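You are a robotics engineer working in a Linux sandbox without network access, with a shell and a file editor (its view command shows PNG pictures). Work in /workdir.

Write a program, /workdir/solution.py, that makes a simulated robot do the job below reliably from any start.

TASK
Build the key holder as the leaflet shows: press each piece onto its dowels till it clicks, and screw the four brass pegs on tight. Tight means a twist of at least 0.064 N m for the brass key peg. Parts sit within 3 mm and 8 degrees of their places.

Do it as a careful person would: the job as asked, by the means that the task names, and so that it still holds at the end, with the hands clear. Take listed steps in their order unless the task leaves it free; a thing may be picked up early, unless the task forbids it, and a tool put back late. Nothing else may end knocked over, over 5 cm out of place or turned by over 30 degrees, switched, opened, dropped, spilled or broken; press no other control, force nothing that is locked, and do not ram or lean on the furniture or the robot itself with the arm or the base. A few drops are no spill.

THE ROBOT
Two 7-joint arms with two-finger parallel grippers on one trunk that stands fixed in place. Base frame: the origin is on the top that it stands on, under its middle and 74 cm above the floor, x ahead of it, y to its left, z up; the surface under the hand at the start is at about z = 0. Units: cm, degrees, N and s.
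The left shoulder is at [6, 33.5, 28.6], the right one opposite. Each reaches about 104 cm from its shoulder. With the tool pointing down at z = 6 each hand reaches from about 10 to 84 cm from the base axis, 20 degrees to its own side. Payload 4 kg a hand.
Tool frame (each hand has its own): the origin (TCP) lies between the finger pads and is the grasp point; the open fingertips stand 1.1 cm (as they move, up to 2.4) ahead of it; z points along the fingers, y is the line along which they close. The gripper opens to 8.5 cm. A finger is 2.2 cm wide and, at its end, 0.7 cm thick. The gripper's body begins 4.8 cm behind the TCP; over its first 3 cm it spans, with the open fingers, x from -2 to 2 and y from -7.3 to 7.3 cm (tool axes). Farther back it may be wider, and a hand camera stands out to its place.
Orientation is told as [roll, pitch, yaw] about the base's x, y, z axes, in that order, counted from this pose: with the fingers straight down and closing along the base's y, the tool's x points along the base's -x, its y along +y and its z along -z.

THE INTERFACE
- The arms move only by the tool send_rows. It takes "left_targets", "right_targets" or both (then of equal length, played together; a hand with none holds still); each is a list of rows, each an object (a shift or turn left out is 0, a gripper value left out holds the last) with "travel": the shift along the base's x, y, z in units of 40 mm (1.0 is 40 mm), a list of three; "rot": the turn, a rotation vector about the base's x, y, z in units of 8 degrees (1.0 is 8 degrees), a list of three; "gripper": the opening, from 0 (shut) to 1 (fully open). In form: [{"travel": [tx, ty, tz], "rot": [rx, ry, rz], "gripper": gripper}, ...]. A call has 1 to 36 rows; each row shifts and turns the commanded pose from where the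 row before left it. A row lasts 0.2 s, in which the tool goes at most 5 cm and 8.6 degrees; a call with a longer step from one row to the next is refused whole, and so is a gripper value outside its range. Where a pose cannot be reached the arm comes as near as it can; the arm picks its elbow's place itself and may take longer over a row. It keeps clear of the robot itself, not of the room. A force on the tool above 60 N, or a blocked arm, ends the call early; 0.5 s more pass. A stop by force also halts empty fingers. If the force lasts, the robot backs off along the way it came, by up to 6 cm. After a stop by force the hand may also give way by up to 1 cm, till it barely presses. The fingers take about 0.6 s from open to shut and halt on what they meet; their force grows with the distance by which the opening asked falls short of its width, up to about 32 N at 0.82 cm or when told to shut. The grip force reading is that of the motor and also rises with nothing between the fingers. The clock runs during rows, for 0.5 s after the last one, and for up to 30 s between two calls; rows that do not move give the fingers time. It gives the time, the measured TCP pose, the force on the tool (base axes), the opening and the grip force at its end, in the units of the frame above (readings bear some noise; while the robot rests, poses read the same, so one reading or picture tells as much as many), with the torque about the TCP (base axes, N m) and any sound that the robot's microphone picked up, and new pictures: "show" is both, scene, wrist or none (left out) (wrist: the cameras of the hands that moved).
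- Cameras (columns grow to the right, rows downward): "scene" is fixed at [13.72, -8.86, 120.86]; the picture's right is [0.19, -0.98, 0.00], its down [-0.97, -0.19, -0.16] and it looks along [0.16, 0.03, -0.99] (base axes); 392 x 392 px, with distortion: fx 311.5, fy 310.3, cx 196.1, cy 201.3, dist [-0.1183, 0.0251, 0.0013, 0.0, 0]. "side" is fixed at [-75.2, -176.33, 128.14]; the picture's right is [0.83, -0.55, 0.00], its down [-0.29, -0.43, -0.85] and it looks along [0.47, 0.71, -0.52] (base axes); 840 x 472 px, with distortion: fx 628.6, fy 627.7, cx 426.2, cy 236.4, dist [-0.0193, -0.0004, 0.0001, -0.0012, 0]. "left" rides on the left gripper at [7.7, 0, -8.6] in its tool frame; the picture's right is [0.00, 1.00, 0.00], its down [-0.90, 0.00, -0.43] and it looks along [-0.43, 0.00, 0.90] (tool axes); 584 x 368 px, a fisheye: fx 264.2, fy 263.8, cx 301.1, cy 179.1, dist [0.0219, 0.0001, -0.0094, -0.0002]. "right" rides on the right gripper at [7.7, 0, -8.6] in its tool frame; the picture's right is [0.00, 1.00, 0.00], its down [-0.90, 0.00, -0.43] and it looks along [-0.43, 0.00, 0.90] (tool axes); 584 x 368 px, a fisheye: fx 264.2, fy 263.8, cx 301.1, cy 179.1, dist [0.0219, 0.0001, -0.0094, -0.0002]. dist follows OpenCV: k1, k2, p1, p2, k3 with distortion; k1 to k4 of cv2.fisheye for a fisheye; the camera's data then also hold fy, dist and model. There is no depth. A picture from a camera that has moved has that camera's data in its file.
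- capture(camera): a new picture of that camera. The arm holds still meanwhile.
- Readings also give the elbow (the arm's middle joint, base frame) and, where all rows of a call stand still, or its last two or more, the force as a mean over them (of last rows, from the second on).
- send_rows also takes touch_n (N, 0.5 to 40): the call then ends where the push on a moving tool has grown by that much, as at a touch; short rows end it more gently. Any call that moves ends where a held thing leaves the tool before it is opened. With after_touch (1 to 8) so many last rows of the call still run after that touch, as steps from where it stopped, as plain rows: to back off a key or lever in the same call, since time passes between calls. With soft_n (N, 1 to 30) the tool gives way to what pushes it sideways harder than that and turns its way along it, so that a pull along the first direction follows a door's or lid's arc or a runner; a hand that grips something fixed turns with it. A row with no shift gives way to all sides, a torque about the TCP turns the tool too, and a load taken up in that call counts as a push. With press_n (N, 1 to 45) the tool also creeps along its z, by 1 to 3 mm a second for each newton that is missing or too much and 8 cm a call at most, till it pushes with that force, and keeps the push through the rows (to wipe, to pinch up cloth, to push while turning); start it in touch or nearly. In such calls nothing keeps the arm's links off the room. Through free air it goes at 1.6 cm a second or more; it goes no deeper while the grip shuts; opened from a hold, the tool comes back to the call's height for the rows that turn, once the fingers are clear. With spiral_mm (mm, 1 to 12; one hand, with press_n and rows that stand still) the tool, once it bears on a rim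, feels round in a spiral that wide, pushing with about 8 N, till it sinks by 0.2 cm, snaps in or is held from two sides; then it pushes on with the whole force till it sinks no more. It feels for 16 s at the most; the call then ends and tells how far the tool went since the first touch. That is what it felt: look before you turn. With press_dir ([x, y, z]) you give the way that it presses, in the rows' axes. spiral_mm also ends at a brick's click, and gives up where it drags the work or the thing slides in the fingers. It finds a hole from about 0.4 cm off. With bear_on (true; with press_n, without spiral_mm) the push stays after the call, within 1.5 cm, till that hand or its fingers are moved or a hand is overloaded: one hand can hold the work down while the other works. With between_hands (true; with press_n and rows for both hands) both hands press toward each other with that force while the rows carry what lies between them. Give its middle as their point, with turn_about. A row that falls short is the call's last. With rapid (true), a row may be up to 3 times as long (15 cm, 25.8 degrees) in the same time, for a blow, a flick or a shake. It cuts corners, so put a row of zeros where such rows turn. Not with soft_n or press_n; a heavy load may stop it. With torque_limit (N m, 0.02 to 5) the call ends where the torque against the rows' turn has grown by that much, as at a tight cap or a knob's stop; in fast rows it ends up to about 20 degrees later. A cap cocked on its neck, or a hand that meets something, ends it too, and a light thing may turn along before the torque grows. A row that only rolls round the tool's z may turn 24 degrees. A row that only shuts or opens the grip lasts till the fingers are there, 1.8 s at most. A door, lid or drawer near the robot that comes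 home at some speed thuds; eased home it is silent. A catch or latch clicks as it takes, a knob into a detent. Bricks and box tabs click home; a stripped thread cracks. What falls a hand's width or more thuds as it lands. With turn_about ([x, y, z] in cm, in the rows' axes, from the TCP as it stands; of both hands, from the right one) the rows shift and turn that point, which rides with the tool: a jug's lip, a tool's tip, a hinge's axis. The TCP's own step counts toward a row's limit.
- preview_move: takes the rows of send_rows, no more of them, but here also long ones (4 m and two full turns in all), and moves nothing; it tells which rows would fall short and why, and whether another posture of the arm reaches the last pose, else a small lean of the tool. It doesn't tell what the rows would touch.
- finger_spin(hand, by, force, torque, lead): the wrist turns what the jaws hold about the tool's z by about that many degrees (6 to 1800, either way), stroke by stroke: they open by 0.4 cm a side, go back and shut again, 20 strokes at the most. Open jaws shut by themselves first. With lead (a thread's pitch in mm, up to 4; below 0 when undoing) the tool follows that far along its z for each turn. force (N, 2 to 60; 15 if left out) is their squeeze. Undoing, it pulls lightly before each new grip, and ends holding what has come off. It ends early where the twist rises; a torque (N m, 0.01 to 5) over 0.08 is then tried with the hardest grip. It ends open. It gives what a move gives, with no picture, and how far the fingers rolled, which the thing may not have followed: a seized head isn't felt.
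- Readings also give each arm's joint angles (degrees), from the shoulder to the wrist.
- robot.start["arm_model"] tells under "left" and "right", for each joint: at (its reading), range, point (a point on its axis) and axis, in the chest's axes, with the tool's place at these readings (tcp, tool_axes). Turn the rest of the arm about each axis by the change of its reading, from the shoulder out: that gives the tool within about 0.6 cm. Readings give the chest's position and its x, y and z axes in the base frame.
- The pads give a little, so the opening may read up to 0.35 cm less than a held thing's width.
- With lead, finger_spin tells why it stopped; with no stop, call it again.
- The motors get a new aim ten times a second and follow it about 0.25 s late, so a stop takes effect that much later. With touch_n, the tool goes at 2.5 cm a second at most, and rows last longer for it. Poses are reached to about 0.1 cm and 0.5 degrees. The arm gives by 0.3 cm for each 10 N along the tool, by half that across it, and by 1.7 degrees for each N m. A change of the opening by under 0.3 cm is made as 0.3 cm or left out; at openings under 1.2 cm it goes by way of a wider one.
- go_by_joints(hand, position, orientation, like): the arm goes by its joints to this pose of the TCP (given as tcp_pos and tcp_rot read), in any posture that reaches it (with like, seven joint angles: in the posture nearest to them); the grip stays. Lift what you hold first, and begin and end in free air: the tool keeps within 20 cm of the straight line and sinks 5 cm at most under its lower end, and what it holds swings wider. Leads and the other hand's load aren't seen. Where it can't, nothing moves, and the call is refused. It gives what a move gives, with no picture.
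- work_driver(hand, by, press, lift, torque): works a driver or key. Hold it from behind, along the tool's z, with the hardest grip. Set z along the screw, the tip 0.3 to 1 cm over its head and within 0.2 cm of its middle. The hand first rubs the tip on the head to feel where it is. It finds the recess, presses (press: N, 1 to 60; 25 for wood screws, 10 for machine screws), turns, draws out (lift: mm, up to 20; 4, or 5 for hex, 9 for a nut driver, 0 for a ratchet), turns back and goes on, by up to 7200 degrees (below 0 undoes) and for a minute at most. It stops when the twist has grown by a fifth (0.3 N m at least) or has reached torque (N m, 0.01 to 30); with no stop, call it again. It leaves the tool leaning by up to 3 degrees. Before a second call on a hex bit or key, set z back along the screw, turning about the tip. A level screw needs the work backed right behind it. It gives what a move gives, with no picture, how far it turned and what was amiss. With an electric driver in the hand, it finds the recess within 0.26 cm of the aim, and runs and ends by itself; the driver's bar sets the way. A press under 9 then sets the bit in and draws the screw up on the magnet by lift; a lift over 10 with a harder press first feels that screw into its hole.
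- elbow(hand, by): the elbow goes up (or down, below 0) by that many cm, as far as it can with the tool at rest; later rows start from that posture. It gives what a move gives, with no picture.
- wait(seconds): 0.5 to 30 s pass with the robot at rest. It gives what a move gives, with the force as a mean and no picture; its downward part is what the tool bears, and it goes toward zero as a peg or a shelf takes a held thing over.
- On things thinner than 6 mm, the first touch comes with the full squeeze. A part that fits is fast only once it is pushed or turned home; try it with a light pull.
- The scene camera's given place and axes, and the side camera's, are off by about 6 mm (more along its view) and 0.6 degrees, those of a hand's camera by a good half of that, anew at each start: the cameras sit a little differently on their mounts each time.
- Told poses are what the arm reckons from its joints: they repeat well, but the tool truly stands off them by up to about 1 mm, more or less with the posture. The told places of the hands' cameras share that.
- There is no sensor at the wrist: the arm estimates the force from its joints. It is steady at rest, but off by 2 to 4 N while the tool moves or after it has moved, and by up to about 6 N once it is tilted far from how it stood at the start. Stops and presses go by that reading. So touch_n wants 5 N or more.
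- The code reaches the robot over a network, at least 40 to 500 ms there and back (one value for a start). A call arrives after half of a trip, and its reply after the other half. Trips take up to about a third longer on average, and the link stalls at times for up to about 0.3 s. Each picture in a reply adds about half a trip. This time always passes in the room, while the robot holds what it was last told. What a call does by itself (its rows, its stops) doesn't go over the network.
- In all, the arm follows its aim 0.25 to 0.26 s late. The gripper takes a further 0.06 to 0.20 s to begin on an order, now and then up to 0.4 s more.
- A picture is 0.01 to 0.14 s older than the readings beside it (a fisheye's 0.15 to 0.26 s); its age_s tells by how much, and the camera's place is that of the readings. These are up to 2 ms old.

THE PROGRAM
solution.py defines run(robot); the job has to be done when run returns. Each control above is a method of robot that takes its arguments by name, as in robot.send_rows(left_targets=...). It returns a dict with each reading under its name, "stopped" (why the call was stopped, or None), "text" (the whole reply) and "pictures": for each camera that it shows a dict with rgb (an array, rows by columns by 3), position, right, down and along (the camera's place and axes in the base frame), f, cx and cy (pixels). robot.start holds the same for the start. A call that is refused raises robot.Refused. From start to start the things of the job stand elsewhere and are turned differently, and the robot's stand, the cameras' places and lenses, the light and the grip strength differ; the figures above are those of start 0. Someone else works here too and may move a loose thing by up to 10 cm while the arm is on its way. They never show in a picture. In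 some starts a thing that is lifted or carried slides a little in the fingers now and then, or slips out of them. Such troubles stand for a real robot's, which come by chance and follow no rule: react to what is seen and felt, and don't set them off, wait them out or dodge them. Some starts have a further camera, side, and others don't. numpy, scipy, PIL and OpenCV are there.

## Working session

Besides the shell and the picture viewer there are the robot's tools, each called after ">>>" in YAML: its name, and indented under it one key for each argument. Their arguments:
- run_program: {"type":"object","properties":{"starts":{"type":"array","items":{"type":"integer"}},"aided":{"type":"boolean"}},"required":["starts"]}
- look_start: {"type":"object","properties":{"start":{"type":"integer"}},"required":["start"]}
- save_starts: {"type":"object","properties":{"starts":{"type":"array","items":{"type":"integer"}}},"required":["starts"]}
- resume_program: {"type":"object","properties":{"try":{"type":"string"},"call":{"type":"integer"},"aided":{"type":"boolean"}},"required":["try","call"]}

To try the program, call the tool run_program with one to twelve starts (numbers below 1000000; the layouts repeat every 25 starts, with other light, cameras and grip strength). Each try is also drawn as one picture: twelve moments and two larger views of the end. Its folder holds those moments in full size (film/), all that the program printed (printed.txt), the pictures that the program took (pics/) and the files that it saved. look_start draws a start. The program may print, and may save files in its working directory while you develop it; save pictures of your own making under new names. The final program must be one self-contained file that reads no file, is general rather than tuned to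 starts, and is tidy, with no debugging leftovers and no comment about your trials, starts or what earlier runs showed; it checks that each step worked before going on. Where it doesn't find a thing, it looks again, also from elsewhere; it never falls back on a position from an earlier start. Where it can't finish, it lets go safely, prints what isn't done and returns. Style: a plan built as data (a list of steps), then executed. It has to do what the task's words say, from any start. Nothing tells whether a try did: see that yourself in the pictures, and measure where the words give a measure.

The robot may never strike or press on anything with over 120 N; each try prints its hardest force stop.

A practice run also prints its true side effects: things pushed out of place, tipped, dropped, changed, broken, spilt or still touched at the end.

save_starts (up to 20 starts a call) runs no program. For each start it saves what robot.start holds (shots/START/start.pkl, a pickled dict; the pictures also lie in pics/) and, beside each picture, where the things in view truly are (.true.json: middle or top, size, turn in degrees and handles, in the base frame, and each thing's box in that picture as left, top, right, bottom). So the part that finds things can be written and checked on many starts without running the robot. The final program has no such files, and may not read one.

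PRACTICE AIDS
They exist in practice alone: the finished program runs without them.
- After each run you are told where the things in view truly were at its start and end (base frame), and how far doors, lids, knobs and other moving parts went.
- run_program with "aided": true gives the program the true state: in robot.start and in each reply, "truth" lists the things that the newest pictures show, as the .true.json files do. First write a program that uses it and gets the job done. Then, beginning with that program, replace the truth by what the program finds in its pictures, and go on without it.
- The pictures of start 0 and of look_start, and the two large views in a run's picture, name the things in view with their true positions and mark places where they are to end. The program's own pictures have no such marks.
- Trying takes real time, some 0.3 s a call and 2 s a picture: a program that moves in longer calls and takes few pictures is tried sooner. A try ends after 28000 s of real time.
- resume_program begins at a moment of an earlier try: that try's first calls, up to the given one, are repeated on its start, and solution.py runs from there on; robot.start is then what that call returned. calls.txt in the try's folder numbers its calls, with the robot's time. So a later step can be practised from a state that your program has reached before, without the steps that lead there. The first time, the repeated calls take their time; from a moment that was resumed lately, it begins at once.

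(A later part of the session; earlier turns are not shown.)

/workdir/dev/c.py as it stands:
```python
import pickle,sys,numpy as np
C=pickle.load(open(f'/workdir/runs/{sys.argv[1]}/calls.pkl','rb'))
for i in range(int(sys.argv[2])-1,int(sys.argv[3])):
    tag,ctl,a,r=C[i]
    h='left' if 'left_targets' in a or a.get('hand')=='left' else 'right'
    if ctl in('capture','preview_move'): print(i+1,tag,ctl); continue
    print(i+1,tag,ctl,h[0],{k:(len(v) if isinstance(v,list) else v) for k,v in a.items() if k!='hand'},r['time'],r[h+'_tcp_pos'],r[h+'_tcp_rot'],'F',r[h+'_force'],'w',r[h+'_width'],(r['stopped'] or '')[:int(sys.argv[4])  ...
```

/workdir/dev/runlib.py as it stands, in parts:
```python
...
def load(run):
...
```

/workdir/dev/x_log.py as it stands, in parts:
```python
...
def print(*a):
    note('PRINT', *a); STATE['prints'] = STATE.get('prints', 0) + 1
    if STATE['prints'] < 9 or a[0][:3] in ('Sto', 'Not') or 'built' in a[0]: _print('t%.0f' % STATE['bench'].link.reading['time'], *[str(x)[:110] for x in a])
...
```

>>> run_program:
  starts: [39,40,41,42,43,44,45,46,47,48,49]

```text
start 39: the program ran to its end; ended at 1528 s after 708 calls; force stops 0; side effects: none; picture: runs/033_start39/film.png
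truly, at the start (base frame, cm): miniature ledge middle [38.9, 20.8, 1.6], turned 12.0 degrees; miniature roof middle [35.5, -19.0, 2.0], turned -14.0 degrees; miniature shelf middle [18.8, 36.2, 0.7], turned 148.0 degrees; miniature stove middle [49.3, 37.9, 1.1], turned -109.0 degrees; miniature pot middle [25.1, 47.0, 1.0], turned -8.0 degrees; miniature mortar middle [40.5, 29.4, 1.1], turned -114.0 degrees; miniature pestle middle [12.4, 18.5, 0.9], turned 114.0 degrees; miniature door middle [59.6, 37.1, 0.8], turned -28.0 degrees; miniature window middle [40.9, -41.5, 0.8], turned 94.0 degrees; miniature water jar middle [25.0, -41.4, 1.0], turned 48.0 degrees; miniature cheese middle [49.6, -34.5, 0.9], turned 177.0 degrees; miniature sieve middle [34.0, -44.6, 0.8], turned 14.0 degrees; brass key peg middle [53.1, -28.7, 1.0], turned -156.0 degrees; brass key peg middle [45.8, -28.9, 1.0], turned 168.0 degrees; brass key peg middle [40.5, -31.1, 1.0], turned 179.0 degrees; brass key peg middle [22.2, -30.6, 1.0], turned -4.0 degrees
truly, at the end (base frame, cm): miniature ledge middle [25.4, 0.9, 2.8], turned 90.0 degrees; miniature roof middle [42.2, 0.9, 3.2], turned 90.0 degrees; miniature shelf middle [34.6, 8.1, 2.5], turned -90.0 degrees; miniature stove middle [28.1, 8.7, 2.3], turned -90.0 degrees; miniature pot middle [31.5, 8.7, 2.2], turned -88.0 degrees; miniature mortar middle [28.4, 0.7, 2.3], turned -90.0 degrees; miniature pestle middle [33.6, 0.7, 2.1], turned 90.0 degrees; miniature door middle [30.4, -7.5, 2.0], turned -90.0 degrees; miniature window middle [39.0, -7.5, 2.0], turned 90.0 degrees; miniature water jar middle [37.3, 5.7, 2.2], turned -88.0 degrees; miniature cheese middle [36.8, 10.7, 2.1], turned 174.0 degrees; miniature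 sieve middle [39.2, -0.5, 2.0], turned 92.0 degrees; brass key peg middle [21.2, -8.1, 2.9], turned -115.0 degrees; brass key peg middle [21.2, -2.1, 2.9], turned -114.0 degrees; brass key peg middle [21.2, 3.9, 2.9], turned -101.0 degrees; brass key peg middle [21.3, 9.9, 2.9], turned -138.0 degrees
t1307 Trying again, as the fingers did not get the shelf as meant.
t1319 The shelf is not where it was.
t1528 The key holder is built.
clicks 12

start 40: the program ran to its end; ended at 1708 s after 777 calls; force stops 0; side effects: none; picture: runs/033_start40/film.png
truly, at the start (base frame, cm): miniature ledge middle [34.9, 20.4, 1.6], turned 0.0 degrees; miniature roof middle [35.5, -19.0, 2.0], turned -14.0 degrees; miniature shelf middle [19.4, 36.5, 0.7], turned 96.0 degrees; miniature stove middle [57.0, 34.4, 1.1], turned -1.0 degrees; miniature pot middle [54.9, 42.1, 1.0], turned -167.0 degrees; miniature mortar middle [34.2, 38.2, 1.1], turned -81.0 degrees; miniature pestle middle [29.0, 45.0, 0.9], turned 7.0 degrees; miniature door middle [36.5, 29.6, 0.8], turned -78.0 degrees; miniature window middle [15.9, -49.7, 0.8], turned 140.0 degrees; miniature water jar middle [44.1, -53.1, 1.0], turned 94.0 degrees; miniature cheese middle [18.7, -24.7, 0.9], turned -168.0 degrees; miniature sieve middle [48.9, -42.7, 0.8], turned -85.0 degrees; brass key peg middle [16.8, -37.3, 1.0], turned 80.0 degrees; brass key peg middle [30.9, -38.1, 1.0], turned 34.0 degrees; brass key peg middle [40.2, -34.3, 1.0], turned 88.0 degrees; brass key peg middle [38.0, -43.0, 1.0], turned 15.0 degrees
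truly, at the end (base frame, cm): miniature ledge middle [25.5, 1.0, 2.8], turned 90.0 degrees; miniature roof middle [42.3, 1.0, 3.2], turned 90.0 degrees; miniature shelf middle [34.8, 8.2, 2.5], turned -90.0 degrees; miniature stove middle [28.3, 8.8, 2.3], turned -90.0 degrees; miniature pot middle [31.6, 8.8, 2.2], turned -91.0 degrees; miniature mortar middle [28.5, 0.8, 2.3], turned -90.0 degrees; miniature pestle middle [33.7, 0.8, 2.1], turned -89.0 degrees; miniature door middle [30.5, -7.4, 2.0], turned 90.0 degrees; miniature window middle [39.1, -7.4, 2.0], turned -90.0 degrees; miniature water jar middle [37.5, 5.8, 2.2], turned -88.0 degrees; miniature cheese middle [36.9, 10.8, 2.1], turned -130.0 degrees; miniature sieve middle [39.3, -0.4, 2.0], turned -1.0 degrees; brass key peg middle [21.4, 10.0, 2.9], turned -123.0 degrees; brass key peg middle [21.3, -2.0, 2.9], turned -109.0 degrees; brass key peg middle [21.4, 4.0, 2.9], turned -136.0 degrees; brass key peg middle [21.3, -8.0, 2.9], turned -156.0 degrees
t218 Trying again, as the fingers did not get the door as meant.
t222 The door is not where it was.
t508 Trying again, as the brass peg slipped out of the fingers.
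t1708 The key holder is built.
clicks 12

start 41: the program ran to its end; ended at 1882 s after 878 calls; force stops 0; side effects: none; picture: runs/033_start41/film.png
truly, at the start (base frame, cm): miniature ledge middle [29.1, 14.3, 1.6], turned 8.0 degrees; miniature roof middle [35.5, -24.0, 2.0], turned -14.0 degrees; miniature shelf middle [51.8, 26.9, 0.7], turned 105.0 degrees; miniature stove middle [37.8, 39.7, 1.1], turned 20.0 degrees; miniature pot middle [28.6, 27.1, 1.0], turned -163.0 degrees; miniature mortar middle [27.1, 45.4, 1.1], turned -32.0 degrees; miniature pestle middle [25.7, 36.3, 0.9], turned 65.0 degrees; miniature door middle [37.3, 49.6, 0.8], turned -116.0 degrees; miniature window middle [32.9, -57.5, 0.8], turned -173.0 degrees; miniature water jar middle [56.6, -44.4, 1.0], turned -125.0 degrees; miniature cheese middle [27.1, -39.1, 0.9], turned 0.0 degrees; miniature sieve middle [62.6, -34.6, 0.8], turned 44.0 degrees; brass key peg middle [16.5, -52.6, 1.0], turned -157.0 degrees; brass key peg middle [21.7, -41.6, 1.0], turned -55.0 degrees; brass key peg middle [41.9, -38.6, 1.0], turned 180.0 degrees; brass key peg middle [36.3, -48.8, 1.0], turned -87.0 degrees
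truly, at the end (base frame, cm): miniature ledge middle [25.5, -4.0, 2.8], turned 90.0 degrees; miniature roof middle [42.3, -4.0, 3.2], turned 90.0 degrees; miniature shelf middle [34.8, 3.2, 2.5], turned -90.0 degrees; miniature stove middle [28.3, 3.8, 2.3], turned -89.0 degrees; miniature pot middle [31.6, 3.8, 2.2], turned -91.0 degrees; miniature mortar middle [28.5, -4.2, 2.3], turned -90.0 degrees; miniature pestle middle [33.7, -4.2, 2.1], turned 91.0 degrees; miniature door middle [30.5, -12.4, 2.0], turned 90.0 degrees; miniature window middle [39.1, -12.4, 2.0], turned -90.0 degrees; miniature water jar middle [37.5, 0.8, 2.2], turned -89.0 degrees; miniature cheese middle [36.9, 5.8, 2.1], turned -142.0 degrees; miniature sieve middle [39.3, -5.4, 2.0], turned 180.0 degrees; brass key peg middle [21.3, -13.0, 2.9], turned -24.0 degrees; brass key peg middle [21.4, 5.0, 2.9], turned -124.0 degrees; brass key peg middle [21.4, -1.0, 2.9], turned -130.0 degrees; brass key peg middle [21.3, -7.0, 2.9], turned -137.0 degrees
t43 Looking from elsewhere: the left hand finds no free way.
t198 Trying again, as the fingers did not get the door as meant.
t202 The door is not where it was.
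t226 Trying again, as the door slipped out of the fingers.
t261 Trying again, as the door slipped out of the fingers.
t1287 Trying again, as the pestle does not sit in the fingers as it was taken.
t1556 Trying again, as the shelf slipped out of the fingers.
t1759 Trying again, as the cheese slipped out of the fingers.
t1882 The key holder is built.
clicks 12

start 42: the program ran to its end; ended at 2310 s after 1040 calls; force stops 0; side effects: none; picture: runs/033_start42/film.png
truly, at the start (base frame, cm): miniature ledge middle [39.5, 21.5, 1.6], turned -15.0 degrees; miniature roof middle [35.5, -19.0, 2.0], turned -14.0 degrees; miniature shelf middle [38.3, 32.7, 0.7], turned -96.0 degrees; miniature stove middle [29.7, 44.5, 1.1], turned 6.0 degrees; miniature pot middle [20.6, 30.2, 1.0], turned -5.0 degrees; miniature mortar middle [20.8, 49.9, 1.1], turned -179.0 degrees; miniature pestle middle [40.6, 46.6, 0.9], turned 168.0 degrees; miniature door middle [28.3, 32.4, 0.8], turned -169.0 degrees; miniature window middle [49.1, -37.1, 0.8], turned 40.0 degrees; miniature water jar middle [42.6, -39.8, 1.0], turned -169.0 degrees; miniature cheese middle [23.7, -45.8, 0.9], turned -109.0 degrees; miniature sieve middle [12.9, -46.5, 0.8], turned 155.0 degrees; brass key peg middle [37.5, -33.9, 1.0], turned 178.0 degrees; brass key peg middle [13.1, -22.4, 1.0], turned -59.0 degrees; brass key peg middle [64.5, -28.9, 1.0], turned 72.0 degrees; brass key peg middle [28.5, -32.9, 1.0], turned 89.0 degrees
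truly, at the end (base frame, cm): miniature ledge middle [25.5, 1.0, 2.8], turned -90.0 degrees; miniature roof middle [42.3, 1.0, 3.2], turned 90.0 degrees; miniature shelf middle [34.8, 8.2, 2.5], turned 90.0 degrees; miniature stove middle [28.3, 8.8, 2.3], turned -90.0 degrees; miniature pot middle [31.6, 8.8, 2.2], turned -90.0 degrees; miniature mortar middle [28.5, 0.8, 2.3], turned -90.0 degrees; miniature pestle middle [33.7, 0.8, 2.1], turned 91.0 degrees; miniature door middle [30.5, -7.4, 2.0], turned 90.0 degrees; miniature window middle [39.1, -7.4, 2.0], turned 91.0 degrees; miniature water jar middle [37.4, 5.8, 2.2], turned -91.0 degrees; miniature cheese middle [36.9, 10.8, 2.1], turned -65.0 degrees; miniature sieve middle [39.3, -0.4, 2.0], turned -90.0 degrees; brass key peg middle [21.3, -1.9, 2.9], turned -119.0 degrees; brass key peg middle [21.4, 10.1, 2.9], turned -117.0 degrees; brass key peg middle [21.3, -7.9, 2.9], turned -134.0 degrees; brass key peg middle [21.3, 4.1, 2.9], turned -49.0 degrees
t247 Trying again, as the door does not sit in the fingers as it was taken.
t539 Trying again, as the brass peg slipped out of the fingers.
t1202 Trying again, as the pestle slipped out of the fingers.
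t1332 Trying again, as the pot slipped out of the fingers.
t1736 Trying again, as the way down to the board is not free.
t1745 Trying again, as something is in the way of the shelf.
t1762 The shelf is not where it was.
t1958 Trying again, as the fingers met something by the shelf.
t2310 The key holder is built.
clicks 12

start 43: the program ran to its end; ended at 1511 s after 695 calls; force stops 0; side effects: none; picture: runs/033_start43/film.png
truly, at the start (base frame, cm): miniature ledge middle [35.7, 21.7, 1.6], turned 2.0 degrees; miniature roof middle [35.5, -19.0, 2.0], turned -13.0 degrees; miniature shelf middle [32.3, 32.0, 0.7], turned 76.0 degrees; miniature stove middle [57.9, 44.1, 1.1], turned 145.0 degrees; miniature pot middle [49.3, 32.6, 1.0], turned -17.0 degrees; miniature mortar middle [18.6, 21.9, 1.1], turned 13.0 degrees; miniature pestle middle [39.4, 39.3, 0.9], turned 174.0 degrees; miniature door middle [29.6, 48.2, 0.8], turned 116.0 degrees; miniature window middle [36.5, -39.4, 0.8], turned 20.0 degrees; miniature water jar middle [19.3, -30.5, 1.0], turned 33.0 degrees; miniature cheese middle [28.8, -33.8, 0.9], turned 46.0 degrees; miniature sieve middle [46.7, -32.0, 0.8], turned -160.0 degrees; brass key peg middle [53.5, -30.1, 1.0], turned -52.0 degrees; brass key peg middle [27.4, -46.0, 1.0], turned -20.0 degrees; brass key peg middle [56.1, -41.2, 1.0], turned 146.0 degrees; brass key peg middle [41.4, -47.6, 1.0], turned 77.0 degrees
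truly, at the end (base frame, cm): miniature ledge middle [25.5, 1.1, 2.8], turned 90.0 degrees; miniature roof middle [42.3, 1.0, 3.2], turned 90.0 degrees; miniature shelf middle [34.7, 8.2, 2.5], turned -90.0 degrees; miniature stove middle [28.2, 8.8, 2.3], turned -91.0 degrees; miniature pot middle [31.5, 8.8, 2.2], turned -89.0 degrees; miniature mortar middle [28.5, 0.8, 2.3], turned -90.0 degrees; miniature pestle middle [33.7, 0.8, 2.1], turned 89.0 degrees; miniature door middle [30.5, -7.4, 2.0], turned 90.0 degrees; miniature window middle [39.1, -7.4, 2.0], turned 90.0 degrees; miniature water jar middle [37.4, 5.8, 2.2], turned -88.0 degrees; miniature cheese middle [36.8, 10.8, 2.1], turned 53.0 degrees; miniature sieve middle [39.3, -0.4, 2.0], turned -90.0 degrees; brass key peg middle [21.3, 10.1, 2.9], turned -101.0 degrees; brass key peg middle [21.3, 4.1, 2.9], turned -137.0 degrees; brass key peg middle [21.3, -7.9, 2.9], turned -118.0 degrees; brass key peg middle [21.3, -1.9, 2.9], turned -134.0 degrees
t960 The sieve is not where it was.
t1511 The key holder is built.
clicks 12

start 44: the program ran to its end; ended at 1837 s after 732 calls; force stops 0; side effects: none; picture: runs/033_start44/film.png
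truly, at the start (base frame, cm): miniature ledge middle [29.5, 21.9, 1.6], turned -7.0 degrees; miniature roof middle [35.5, -19.0, 2.0], turned -14.0 degrees; miniature shelf middle [22.1, 32.9, 0.7], turned 115.0 degrees; miniature stove middle [36.0, 45.7, 1.1], turned -103.0 degrees; miniature pot middle [29.4, 30.4, 1.0], turned -56.0 degrees; miniature mortar middle [54.9, 53.0, 1.1], turned 1.0 degrees; miniature pestle middle [48.7, 28.8, 0.9], turned -54.0 degrees; miniature door middle [26.6, 53.1, 0.8], turned 115.0 degrees; miniature window middle [32.5, -47.3, 0.8], turned -105.0 degrees; miniature water jar middle [39.5, -44.7, 1.0], turned -46.0 degrees; miniature cheese middle [18.6, -33.8, 0.9], turned -76.0 degrees; miniature sieve middle [51.9, -30.1, 0.8], turned -83.0 degrees; brass key peg middle [29.0, -53.0, 1.0], turned -176.0 degrees; brass key peg middle [41.5, -30.4, 1.0], turned 177.0 degrees; brass key peg middle [30.2, -37.1, 1.0], turned -85.0 degrees; brass key peg middle [28.9, -30.1, 1.0], turned -41.0 degrees
truly, at the end (base frame, cm): miniature ledge middle [25.5, 1.0, 2.8], turned -90.0 degrees; miniature roof middle [42.3, 1.0, 3.2], turned 90.0 degrees; miniature shelf middle [34.6, 8.2, 2.5], turned 90.0 degrees; miniature stove middle [28.1, 8.8, 2.3], turned -90.0 degrees; miniature pot middle [31.4, 8.8, 2.2], turned -90.0 degrees; miniature mortar middle [28.5, 0.8, 2.3], turned -90.0 degrees; miniature pestle middle [33.7, 0.8, 2.1], turned -89.0 degrees; miniature door middle [30.5, -7.4, 2.0], turned 90.0 degrees; miniature window middle [39.1, -7.4, 2.0], turned 90.0 degrees; miniature water jar middle [37.4, 5.8, 2.2], turned -91.0 degrees; miniature cheese middle [36.7, 10.8, 2.1], turned -80.0 degrees; miniature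 sieve middle [39.3, -0.4, 2.0], turned -90.0 degrees; brass key peg middle [21.3, -8.0, 2.9], turned -118.0 degrees; brass key peg middle [21.3, 4.0, 2.9], turned -120.0 degrees; brass key peg middle [21.3, -2.0, 2.9], turned -134.0 degrees; brass key peg middle [21.2, 10.0, 2.9], turned -142.0 degrees
t322 Trying again, as the brass peg slipped out of the fingers.
t1274 Trying again, as the mortar slipped out of the fingers.
t1314 Trying again, as the mortar does not sit in the fingers as it was taken.
t1322 Trying again, as the mortar slipped out of the fingers.
t1836 The key holder is built.
clicks 12

start 45: the program ran to its end; ended at 2629 s after 1121 calls; force stops 0; side effects: none; picture: runs/033_start45/film.png
truly, at the start (base frame, cm): miniature ledge middle [26.4, 24.1, 1.6], turned -5.0 degrees; miniature roof middle [35.5, -14.0, 2.0], turned -13.0 degrees; miniature shelf middle [51.9, 46.1, 0.7], turned 40.0 degrees; miniature stove middle [35.3, 36.6, 1.1], turned 37.0 degrees; miniature pot middle [25.2, 40.5, 1.0], turned 72.0 degrees; miniature mortar middle [25.5, 30.6, 1.1], turned -158.0 degrees; miniature pestle middle [39.3, 29.8, 0.9], turned 73.0 degrees; miniature door middle [39.0, 46.9, 0.8], turned 164.0 degrees; miniature window middle [58.7, -28.7, 0.8], turned 4.0 degrees; miniature water jar middle [45.9, -34.6, 1.0], turned 175.0 degrees; miniature cheese middle [54.8, -22.9, 0.9], turned -172.0 degrees; miniature sieve middle [24.0, -46.2, 0.8], turned 128.0 degrees; brass key peg middle [29.6, -34.4, 1.0], turned 40.0 degrees; brass key peg middle [40.0, -30.5, 1.0], turned 61.0 degrees; brass key peg middle [40.0, -25.0, 1.0], turned 17.0 degrees; brass key peg middle [34.2, -27.3, 1.0], turned 23.0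 degrees
truly, at the end (base frame, cm): miniature ledge middle [38.6, -20.7, 1.6], turned 60.0 degrees; miniature roof middle [42.3, 6.3, 3.7], turned 90.0 degrees; miniature shelf middle [39.6, -19.1, 4.5], turned -60.0 degrees; miniature stove middle [28.2, 14.2, 3.1], turned -90.0 degrees; miniature pot middle [31.5, 14.2, 3.0], turned -90.0 degrees; miniature mortar middle [28.5, 6.2, 2.8], turned -89.0 degrees; miniature pestle middle [33.7, 6.2, 2.6], turned 90.0 degrees; miniature door middle [30.5, -2.0, 2.2], turned 90.0 degrees; miniature window middle [39.1, -2.0, 2.2], turned 90.0 degrees; miniature water jar middle [45.9, -34.6, 1.0], turned 175.0 degrees; miniature cheese middle [54.8, -22.9, 0.9], turned -172.0 degrees; miniature sieve middle [39.3, 5.0, 2.4], turned -180.0 degrees; brass key peg middle [21.3, -2.6, 3.0], turned -109.0 degrees; brass key peg middle [21.3, 3.3, 3.3], turned -117.0 degrees; brass key peg middle [21.3, 9.3, 3.5], turned -81.0 degrees; brass key peg middle [21.3, 15.3, 3.7], turned -98.0 degrees
t41 Looking from elsewhere: the right hand finds no free way.
t89 Looking from elsewhere: the left hand finds no free way.
t1457 The shelf is not where it was.
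t1468 The shelf is not where it was.
t1478 The shelf is not where it was.
t1506 The shelf is not where it was.
t1614 Trying again, as the fingers did not get the shelf as meant.
t1643 Trying again, as the fingers did not get the shelf as meant.
t2613 Stopping, as the shelf could not be fitted.
t2628 Not done: shelf, water jar, cheese.
clicks 8

start 46: the program ran to its end; ended at 1800 s after 760 calls; force stops 0; side effects: none; picture: runs/033_start46/film.png
truly, at the start (base frame, cm): miniature ledge middle [33.8, 11.6, 1.6], turned 25.0 degrees; miniature roof middle [35.5, -29.0, 2.0], turned -14.0 degrees; miniature shelf middle [61.1, 15.5, 0.7], turned 131.0 degrees; miniature stove middle [44.6, 39.4, 1.1], turned 96.0 degrees; miniature pot middle [18.1, 18.9, 1.0], turned 174.0 degrees; miniature mortar middle [24.0, 32.0, 1.1], turned 49.0 degrees; miniature pestle middle [44.2, 25.3, 0.9], turned -2.0 degrees; miniature door middle [7.3, 14.7, 0.8], turned -45.0 degrees; miniature window middle [54.7, -41.9, 0.8], turned -16.0 degrees; miniature water jar middle [36.9, -44.2, 1.0], turned 103.0 degrees; miniature cheese middle [42.2, -42.1, 0.9], turned -98.0 degrees; miniature sieve middle [38.0, -62.3, 0.8], turned 110.0 degrees; brass key peg middle [30.2, -51.1, 1.0], turned -36.0 degrees; brass key peg middle [13.4, -39.9, 1.0], turned 13.0 degrees; brass key peg middle [22.6, -55.8, 1.0], turned -156.0 degrees; brass key peg middle [43.6, -48.1, 1.0], turned -103.0 degrees
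truly, at the end (base frame, cm): miniature ledge middle [25.5, -9.0, 2.8], turned 90.0 degrees; miniature roof middle [42.3, -9.0, 3.2], turned 90.0 degrees; miniature shelf middle [34.7, -1.8, 2.5], turned -90.0 degrees; miniature stove middle [28.2, -1.2, 2.3], turned -90.0 degrees; miniature pot middle [31.5, -1.2, 2.2], turned -91.0 degrees; miniature mortar middle [28.5, -9.2, 2.3], turned -90.0 degrees; miniature pestle middle [33.7, -9.2, 2.1], turned 91.0 degrees; miniature door middle [30.5, -17.4, 2.0], turned -90.0 degrees; miniature window middle [39.1, -17.4, 2.0], turned -90.0 degrees; miniature water jar middle [37.4, -4.2, 2.2], turned -90.0 degrees; miniature cheese middle [36.8, 0.8, 2.1], turned -83.0 degrees; miniature sieve middle [39.3, -10.4, 2.0], turned -180.0 degrees; brass key peg middle [21.3, -6.0, 2.9], turned -142.0 degrees; brass key peg middle [21.3, 0.0, 2.9], turned -154.0 degrees; brass key peg middle [21.3, -18.0, 2.9], turned -85.0 degrees; brass key peg middle [21.3, -12.0, 2.9], turned -149.0 degrees
t108 Looking from elsewhere: the right hand finds no free way.
t1244 Trying again, as the fingers did not get the pot as meant.
t1250 The pot is not where it was.
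t1530 Trying again, as the shelf slipped out of the fingers.
t1674 Trying again, as the water jar does not sit in the fingers as it was taken.
t1800 The key holder is built.
clicks 12

start 47: the program ran to its end; ended at 19 s after 54 calls; force stops 0; side effects: none; picture: runs/033_start47/film.png
truly, at the start (base frame, cm): miniature ledge middle [16.1, 13.5, 1.6], turned 0.0 degrees; miniature roof middle [25.5, -24.0, 2.0], turned -14.0 degrees; miniature shelf middle [21.7, 23.7, 0.7], turned -78.0 degrees; miniature stove middle [37.1, 15.2, 1.1], turned -123.0 degrees; miniature pot middle [42.9, 26.9, 1.0], turned -53.0 degrees; miniature mortar middle [39.3, 40.5, 1.1], turned -120.0 degrees; miniature pestle middle [26.9, 23.6, 0.9], turned 9.0 degrees; miniature door middle [6.8, 41.6, 0.8], turned 81.0 degrees; miniature window middle [34.5, -55.9, 0.8], turned 140.0 degrees; miniature water jar middle [46.4, -38.7, 1.0], turned -13.0 degrees; miniature cheese middle [31.9, -44.6, 0.9], turned 106.0 degrees; miniature sieve middle [31.4, -36.3, 0.8], turned 137.0 degrees; brass key peg middle [25.7, -43.3, 1.0], turned 96.0 degrees; brass key peg middle [15.3, -52.9, 1.0], turned -47.0 degrees; brass key peg middle [19.7, -42.5, 1.0], turned 165.0 degrees; brass key peg middle [24.0, -37.6, 1.0], turned -65.0 degrees
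truly, at the end (base frame, cm): miniature ledge middle [16.1, 13.5, 1.6], turned 0.0 degrees; miniature roof middle [25.5, -24.0, 2.0], turned -14.0 degrees; miniature shelf middle [21.7, 23.7, 0.7], turned -78.0 degrees; miniature stove middle [37.1, 15.2, 1.1], turned -123.0 degrees; miniature pot middle [42.9, 26.9, 1.0], turned -53.0 degrees; miniature mortar middle [39.3, 40.5, 1.1], turned -120.0 degrees; miniature pestle middle [26.9, 23.6, 0.9], turned 9.0 degrees; miniature door middle [6.8, 41.6, 0.8], turned 81.0 degrees; miniature window middle [34.5, -55.9, 0.8], turned 140.0 degrees; miniature water jar middle [46.4, -38.7, 1.0], turned -13.0 degrees; miniature cheese middle [31.9, -44.6, 0.9], turned 106.0 degrees; miniature sieve middle [31.4, -36.3, 0.8], turned 137.0 degrees; brass key peg middle [25.7, -43.3, 1.0], turned 96.0 degrees; brass key peg middle [15.3, -52.9, 1.0], turned -47.0 degrees; brass key peg middle [19.7, -42.5, 1.0], turned 165.0 degrees; brass key peg middle [24.0, -37.6, 1.0], turned -65.0 degrees
t16 Looking from elsewhere: the right hand finds no free way.
t16 Looking from elsewhere: the right hand finds no free way.
t16 Looking from elsewhere: the right hand finds no free way.
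t16 Looking from elsewhere: the right hand finds no free way.
t16 Looking from elsewhere: the right hand finds no free way.
t16 Looking from elsewhere: the right hand finds no free way.
t16 Looking from elsewhere: the right hand finds no free way.
t16 Looking from elsewhere: the right hand finds no free way.
t16 Stopping, as the right camera does not make out the board.
t16 Not done: window, door, brass peg, brass peg, brass peg, brass peg, sieve, pestle, pot, mortar, stove, roof, l
clicks 0

start 48: the program ran to its end; ended at 1606 s after 715 calls; force stops 0; side effects: none; picture: runs/033_start48/film.png
truly, at the start (base frame, cm): miniature ledge middle [32.0, 47.6, 0.7], turned 89.0 degrees; miniature roof middle [35.5, -19.0, 2.0], turned -14.0 degrees; miniature shelf middle [32.7, 23.1, 0.7], turned 26.0 degrees; miniature stove middle [20.8, 47.8, 1.1], turned 75.0 degrees; miniature pot middle [54.0, 47.5, 1.0], turned -42.0 degrees; miniature mortar middle [21.2, 35.8, 1.1], turned 28.0 degrees; miniature pestle middle [53.7, 35.0, 0.9], turned 106.0 degrees; miniature door middle [46.9, 20.1, 0.8], turned -12.0 degrees; miniature window middle [52.3, -29.8, 0.8], turned -6.0 degrees; miniature water jar middle [38.5, -51.0, 1.0], turned 96.0 degrees; miniature cheese middle [20.6, -37.1, 0.9], turned -124.0 degrees; miniature sieve middle [22.0, -29.6, 0.8], turned 77.0 degrees; brass key peg middle [36.3, -31.0, 1.0], turned -21.0 degrees; brass key peg middle [46.4, -42.0, 1.0], turned -141.0 degrees; brass key peg middle [33.7, -38.5, 1.0], turned -101.0 degrees; brass key peg middle [40.4, -41.2, 1.0], turned -178.0 degrees
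truly, at the end (base frame, cm): miniature ledge middle [25.4, 1.0, 2.8], turned -90.0 degrees; miniature roof middle [42.2, 1.0, 3.2], turned 90.0 degrees; miniature shelf middle [34.6, 8.2, 2.5], turned -90.0 degrees; miniature stove middle [28.1, 8.8, 2.3], turned -90.0 degrees; miniature pot middle [31.4, 8.8, 2.2], turned -90.0 degrees; miniature mortar middle [28.4, 0.8, 2.3], turned -90.0 degrees; miniature pestle middle [33.6, 0.8, 2.1], turned 90.0 degrees; miniature door middle [30.4, -7.4, 2.0], turned -90.0 degrees; miniature window middle [39.0, -7.4, 2.0], turned 90.0 degrees; miniature water jar middle [37.3, 5.8, 2.2], turned -90.0 degrees; miniature cheese middle [36.7, 10.8, 2.1], turned -106.0 degrees; miniature sieve middle [39.2, -0.4, 2.0], turned 91.0 degrees; brass key peg middle [21.2, 10.0, 2.9], turned -127.0 degrees; brass key peg middle [21.2, -8.0, 2.9], turned -136.0 degrees; brass key peg middle [21.2, 4.0, 2.9], turned -103.0 degrees; brass key peg middle [21.2, -2.0, 2.9], turned -133.0 degrees
t1606 The key holder is built.
clicks 12

start 49: the program ran to its end; ended at 1585 s after 738 calls; force stops 0; side effects: none; picture: runs/033_start49/film.png
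truly, at the start (base frame, cm): miniature ledge middle [36.4, 22.6, 1.6], turned 10.0 degrees; miniature roof middle [35.5, -19.0, 2.0], turned -13.0 degrees; miniature shelf middle [42.6, 33.4, 0.7], turned 153.0 degrees; miniature stove middle [21.2, 43.5, 1.1], turned -110.0 degrees; miniature pot middle [19.6, 31.1, 1.0], turned 164.0 degrees; miniature mortar middle [49.1, 42.0, 1.1], turned -154.0 degrees; miniature pestle middle [25.4, 30.5, 0.9], turned -150.0 degrees; miniature door middle [38.7, 44.6, 0.8], turned -71.0 degrees; miniature window middle [27.3, -30.1, 0.8], turned 6.0 degrees; miniature water jar middle [32.8, -34.4, 1.0], turned -179.0 degrees; miniature cheese middle [28.2, -43.7, 0.9], turned -84.0 degrees; miniature sieve middle [57.6, -22.7, 0.8], turned -173.0 degrees; brass key peg middle [41.7, -42.4, 1.0], turned -34.0 degrees; brass key peg middle [38.1, -29.6, 1.0], turned 173.0 degrees; brass key peg middle [42.3, -48.1, 1.0], turned -37.0 degrees; brass key peg middle [57.8, -35.3, 1.0], turned 46.0 degrees
truly, at the end (base frame, cm): miniature ledge middle [25.5, 1.0, 2.8], turned 90.0 degrees; miniature roof middle [42.3, 1.0, 3.2], turned 90.0 degrees; miniature shelf middle [34.8, 8.2, 2.5], turned 90.0 degrees; miniature stove middle [28.3, 8.8, 2.3], turned -90.0 degrees; miniature pot middle [31.6, 8.8, 2.2], turned -90.0 degrees; miniature mortar middle [28.5, 0.8, 2.3], turned -90.0 degrees; miniature pestle middle [33.7, 0.8, 2.1], turned -90.0 degrees; miniature door middle [30.5, -7.4, 2.0], turned -90.0 degrees; miniature window middle [39.1, -7.4, 2.0], turned 89.0 degrees; miniature water jar middle [37.5, 5.8, 2.2], turned -90.0 degrees; miniature cheese middle [36.9, 10.8, 2.1], turned -55.0 degrees; miniature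 sieve middle [39.3, -0.4, 2.0], turned -90.0 degrees; brass key peg middle [21.4, 4.0, 2.9], turned -110.0 degrees; brass key peg middle [21.4, 10.0, 2.9], turned -103.0 degrees; brass key peg middle [21.3, -8.0, 2.9], turned -114.0 degrees; brass key peg middle [21.3, -2.0, 2.9], turned -120.0 degrees
t1250 Trying again, as the fingers did not get the stove as meant.
t1256 The stove is not where it was.
t1585 The key holder is built.
clicks 12
```

```bash
cd /workdir; sed 's/  */ /g' runs/033_start47/notes.txt | cut -c1-230 | head -24; cd dev; python c.py 033_start47 1 19 | cut -c1-140 | grep -v "capture\|preview"; python - <<'E'
import pickle
L=pickle.load(open('../runs/033_start47/log.pkl','rb'))
r=L[0][2]; print({k:r[k] for k in r if k.startswith('right') or k.startswith('left_tcp')})
E
```

```text
 5 c5 p3 FLIP right [115. -38. 75. 96. 37. 94. 140.]
 16 c15 p6 PREVIEW right hand would fall short: row 5 (row 5: joint 1 at its end (1 is at the shoulder); short by 4.9 cm and 5.0 degrees; another posture of the arm reaches the last pose)
 16 c16 p6 PREVIEW right hand would fall short: row 5, 6 (row 5: joint 1 at its end (1 is at the shoulder); short by 1.1 cm and 1.0 degrees; another posture of the arm reaches the last pose)
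 16 c17 p6 PREVIEW right hand would fall short: row 5, 6 (row 5: joint 1 at its end (1 is at the shoulder); short by 2.2 cm and 2.0 degrees; another posture of the arm reaches the last pose)
 16 c17 p6 PRINT Looking from elsewhere: the right hand finds no free way.
 16 c18 p6 PREVIEW right hand would fall short: row 5 (row 5: joint 1 at its end (1 is at the shoulder); short by 5.1 cm and 3.0 degrees; another posture of the arm reaches the last pose)
 16 c19 p6 PREVIEW right hand would fall short: row 5, 6 (row 5: joint 1 at its end (1 is at the shoulder); short by 1.1 cm and 1.0 degrees; another posture of the arm reaches the last pose)
 16 c20 p6 PREVIEW right hand would fall short: row 5, 6 (row 5: joint 1 at its end (1 is at the shoulder); short by 2.4 cm and 1.0 degrees; another posture of the arm reaches the last pose)
 16 c20 p6 PRINT Looking from elsewhere: the right hand finds no free way.
 16 c21 p6 PREVIEW right hand would fall short: row 5 (row 5: joint 1 at its end (1 is at the shoulder); short by 5.1 cm and 1.0 degrees; another posture of the arm reaches the last pose)
 16 c22 p6 PREVIEW right hand would fall short: row 5, 6 (row 5: joint 1 at its end (1 is at the shoulder); short by 1.1 cm and 0.0 degrees; another posture of the arm reaches the last pose)
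 16 c23 p6 PREVIEW right hand would fall short: row 5, 6 (row 5: joint 1 at its end (1 is at the shoulder); short by 2.5 cm and 0.0 degrees; another posture of the arm reaches the last pose)
 16 c23 p6 PRINT Looking from elsewhere: the right hand finds no free way.
 16 c24 p6 PREVIEW right hand would fall short: row 6 (row 6: joint 1 at its end (1 is at the shoulder); short by 4.9 cm and 13.0 degrees; another posture of the arm reaches the last pose)
 16 c25 p6 PREVIEW right hand would fall short: row 6, 7 (row 6: joint 1 at its end (1 is at the shoulder); short by 1.0 cm and 2.0 degrees; another posture of the arm reaches the last pose)
 16 c26 p6 PREVIEW right hand would fall short: row 6, 7 (row 6: joint 1 at its end (1 is at the shoulder); short by 2.3 cm and 4.0 degrees; another posture of the arm reaches the last pose)
 16 c26 p6 PRINT Looking from elsewhere: the right hand finds no free way.
 16 c27 p6 PREVIEW right hand would fall short: row 7 (row 7: joint 1 at its end (1 is at the shoulder); short by 4.9 cm and 16.0 degrees; another posture of the arm reaches the last pose)
 16 c28 p6 PREVIEW right hand would fall short: row 9 (row 9: joint 1 at its end (1 is at the shoulder); short by 4.8 cm and 0.0 degrees; another posture of the arm reaches the last pose)
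 16 c29 p6 PREVIEW right hand would fall short: row 6, 7 (row 6: joint 1 at its end (1 is at the shoulder); short by 2.2 cm and 7.0 degrees; another posture of the arm reaches the last pose)
 16 c29 p6 PRINT Looking from elsewhere: the right hand finds no free way.
 16 c30 p6 PREVIEW right hand would fall short: row 5 (row 5: joint 1 at its end (1 is at the shoulder); short by 5.1 cm and 12.0 degrees; another posture of the arm reaches the last pose)
 16 c31 p6 PREVIEW right hand would fall short: row 5, 6 (row 5: joint 1 at its end (1 is at the shoulder); short by 1.0 cm and 3.0 degrees; another posture of the arm reaches the last pose)
 16 c32 p6 PREVIEW right hand would fall short: row 6, 7 (row 6: joint 1 at its end (1 is at the shoulder); short by 2.4 cm and 4.0 degrees; another posture of the arm reaches the last pose)
5 get_bearings send_rows l {'left_targets': 15} 4.7 [20.7, -3.95, 15.08] [0.2, -0.2, 41.7] F [1.2, 0.9, 0.0] w 8.53  
8 get_bearings send_rows l {'left_targets': 16} 8.9 [20.78, -3.97, 14.95] [0.0, 0.2, 131.4] F [0.5, 0.6, 1.4] w 8.53  
11 get_bearings send_rows l {'left_targets': 11} 12.1 [20.75, -3.97, 14.97] [0.0, 0.1, -178.1] F [0.1, -1.4, 3.9] w 8.53  
14 get_bearings send_rows l {'left_targets': 14} 15.9 [35.01, 25.19, 14.96] [0.0, -0.2, 165.0] F [-1.3, 0.1, 0.7] w 8.53  
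{'left_tcp_pos': [54.35, -1.94, 29.01], 'left_tcp_rot': [0.0, 0.0, 0.0], 'right_tcp_pos': [41.32, -35.39, 33.81], 'right_tcp_rot': [0.0, -0.1, -0.1], 'right_force': [0.0, 0.0, 0.0], 'right_moment': [0.0, 0.0, 0.0], 'right_width': 8.53, 'right_gripper_force': 0.0, 'right_joint angles': [114.6, -38.2, 75.4, 95.9, 37.0, 94.3, 140.1], 'right_elbow': [17.58, -55.81, 62.01]}
```

>>> save_starts:
  starts: [1000,1001,1002,1003,1004,1005,1006,1007,1008,1009,1010,1011,1012,1013,1014,1015,1016,1017,1018,1019]

```text
shots/1000: start.pkl, pics/000_scene.true.json, pics/000_right.true.json, pics/000_left.true.json, pics/000_side.true.json
shots/1001: start.pkl, pics/000_scene.true.json, pics/000_right.true.json, pics/000_left.true.json, pics/000_side.true.json
shots/1002: start.pkl, pics/000_scene.true.json, pics/000_right.true.json, pics/000_left.true.json, pics/000_side.true.json
shots/1003: start.pkl, pics/000_scene.true.json, pics/000_right.true.json, pics/000_left.true.json, pics/000_side.true.json
shots/1004: start.pkl, pics/000_scene.true.json, pics/000_right.true.json, pics/000_left.true.json, pics/000_side.true.json
shots/1005: start.pkl, pics/000_scene.true.json, pics/000_right.true.json, pics/000_left.true.json, pics/000_side.true.json
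shots/1006: start.pkl, pics/000_scene.true.json, pics/000_right.true.json, pics/000_left.true.json, pics/000_side.true.json
shots/1007: start.pkl, pics/000_scene.true.json, pics/000_right.true.json, pics/000_left.true.json, pics/000_side.true.json
shots/1008: start.pkl, pics/000_scene.true.json, pics/000_right.true.json, pics/000_left.true.json, pics/000_side.true.json
shots/1009: start.pkl, pics/000_scene.true.json, pics/000_right.true.json, pics/000_left.true.json, pics/000_side.true.json
shots/1010: start.pkl, pics/000_scene.true.json, pics/000_right.true.json, pics/000_left.true.json, pics/000_side.true.json
shots/1011: start.pkl, pics/000_scene.true.json, pics/000_right.true.json, pics/000_left.true.json, pics/000_side.true.json
shots/1012: start.pkl, pics/000_scene.true.json, pics/000_right.true.json, pics/000_left.true.json, pics/000_side.true.json
shots/1013: start.pkl, pics/000_scene.true.json, pics/000_right.true.json, pics/000_left.true.json, pics/000_side.true.json
shots/1014: start.pkl, pics/000_scene.true.json, pics/000_right.true.json, pics/000_left.true.json, pics/000_side.true.json
shots/1015: start.pkl, pics/000_scene.true.json, pics/000_right.true.json, pics/000_left.true.json, pics/000_side.true.json
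shots/1016: start.pkl, pics/000_scene.true.json, pics/000_right.true.json, pics/000_left.true.json, pics/000_side.true.json
shots/1017: start.pkl, pics/000_scene.true.json, pics/000_right.true.json, pics/000_left.true.json, pics/000_side.true.json
shots/1018: start.pkl, pics/000_scene.true.json, pics/000_right.true.json, pics/000_left.true.json, pics/000_side.true.json
shots/1019: start.pkl, pics/000_scene.true.json, pics/000_right.true.json, pics/000_left.true.json, pics/000_side.true.json
```

>>> save_starts:
  starts: [1020,1021,1022,1023,1024,1025,1026,1027,1028,1029,1030,1031,1032,1033,1034,1035,1036,1037,1038,1039]

```text
shots/1020: start.pkl, pics/000_scene.true.json, pics/000_right.true.json, pics/000_left.true.json, pics/000_side.true.json
shots/1021: start.pkl, pics/000_scene.true.json, pics/000_right.true.json, pics/000_left.true.json, pics/000_side.true.json
shots/1022: start.pkl, pics/000_scene.true.json, pics/000_right.true.json, pics/000_left.true.json, pics/000_side.true.json
shots/1023: start.pkl, pics/000_scene.true.json, pics/000_right.true.json, pics/000_left.true.json, pics/000_side.true.json
shots/1024: start.pkl, pics/000_scene.true.json, pics/000_right.true.json, pics/000_left.true.json, pics/000_side.true.json
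shots/1025: start.pkl, pics/000_scene.true.json, pics/000_right.true.json, pics/000_left.true.json, pics/000_side.true.json
shots/1026: start.pkl, pics/000_scene.true.json, pics/000_right.true.json, pics/000_left.true.json, pics/000_side.true.json
shots/1027: start.pkl, pics/000_scene.true.json, pics/000_right.true.json, pics/000_left.true.json, pics/000_side.true.json
shots/1028: start.pkl, pics/000_scene.true.json, pics/000_right.true.json, pics/000_left.true.json, pics/000_side.true.json
shots/1029: start.pkl, pics/000_scene.true.json, pics/000_right.true.json, pics/000_left.true.json, pics/000_side.true.json
shots/1030: start.pkl, pics/000_scene.true.json, pics/000_right.true.json, pics/000_left.true.json, pics/000_side.true.json
shots/1031: start.pkl, pics/000_scene.true.json, pics/000_right.true.json, pics/000_left.true.json, pics/000_side.true.json
shots/1032: start.pkl, pics/000_scene.true.json, pics/000_right.true.json, pics/000_left.true.json, pics/000_side.true.json
shots/1033: start.pkl, pics/000_scene.true.json, pics/000_right.true.json, pics/000_left.true.json, pics/000_side.true.json
shots/1034: start.pkl, pics/000_scene.true.json, pics/000_right.true.json, pics/000_left.true.json, pics/000_side.true.json
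shots/1035: start.pkl, pics/000_scene.true.json, pics/000_right.true.json, pics/000_left.true.json, pics/000_side.true.json
shots/1036: start.pkl, pics/000_scene.true.json, pics/000_right.true.json, pics/000_left.true.json, pics/000_side.true.json
shots/1037: start.pkl, pics/000_scene.true.json, pics/000_right.true.json, pics/000_left.true.json, pics/000_side.true.json
shots/1038: start.pkl, pics/000_scene.true.json, pics/000_right.true.json, pics/000_left.true.json, pics/000_side.true.json
shots/1039: start.pkl, pics/000_scene.true.json, pics/000_right.true.json, pics/000_left.true.json, pics/000_side.true.json
```

```bash
cd /workdir; cat > dev/t87.py <<'E'
import pickle,glob,numpy as np
np.set_printoptions(precision=0,suppress=True,linewidth=200)
R={}
for f in glob.glob('/workdir/shots/*/start.pkl'): R[int(f.split('/')[-2])]={k:v for k,v in pickle.load(open(f,'rb')).items() if k!='pictures'}
for f in glob.glob('/workdir/runs/0[23][237]_*/calls.pkl'):
    n=int(f.split('/')[-2].split('start')[1])
    if n>=25:
        for c in pickle.load(open(f,'rb')):
            if 'left_tcp_pos' in c[3]: R[n]=c[3]; break
Q={s:np.array([R[n][s+'_joint angles'] for n in sorted(R)]) for s in ('left','right')}
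print(len(R))
for s in Q:
    print(s,Q[s].min(0),Q[s].max(0))
    for n,q in zip(sorted(R),Q[s]):
        if q[1]<10 or q[5]<10 or abs(q[2])>110 or abs(q[4])>100: print('  ',n,n%25,q,R[n][s+'_tcp_pos'])
m=R[0]['arm_model']['right']; print(m['range'])
E
python dev/t87.py
```

```text
90
left [ -44.   10.  -86.   40.  -17.   45. -151.] [ 65.  42.  58. 117.  34.  97. 154.]
right [ -68.  -44.  -94.   62.  -37.   41. -155.] [121.  42.  82. 126.  43.  94. 153.]
   47 22 [115. -38.  75.  96.  37.  94. 140.] [41.33, -35.39, 33.81]
   1000 0 [121. -44.  78. 102.  43.  89. 132.] [42.76, -33.55, 28.39]
   1008 8 [116. -32.  70. 101.  29.  91. 131.] [36.52, -27.96, 34.61]
[[-175.0, 175.0], [-126.0, 126.0], [-175.0, 175.0], [2.0, 145.0], [-175.0, 175.0], [-117.0, 117.0], [-175.0, 175.0]]
```

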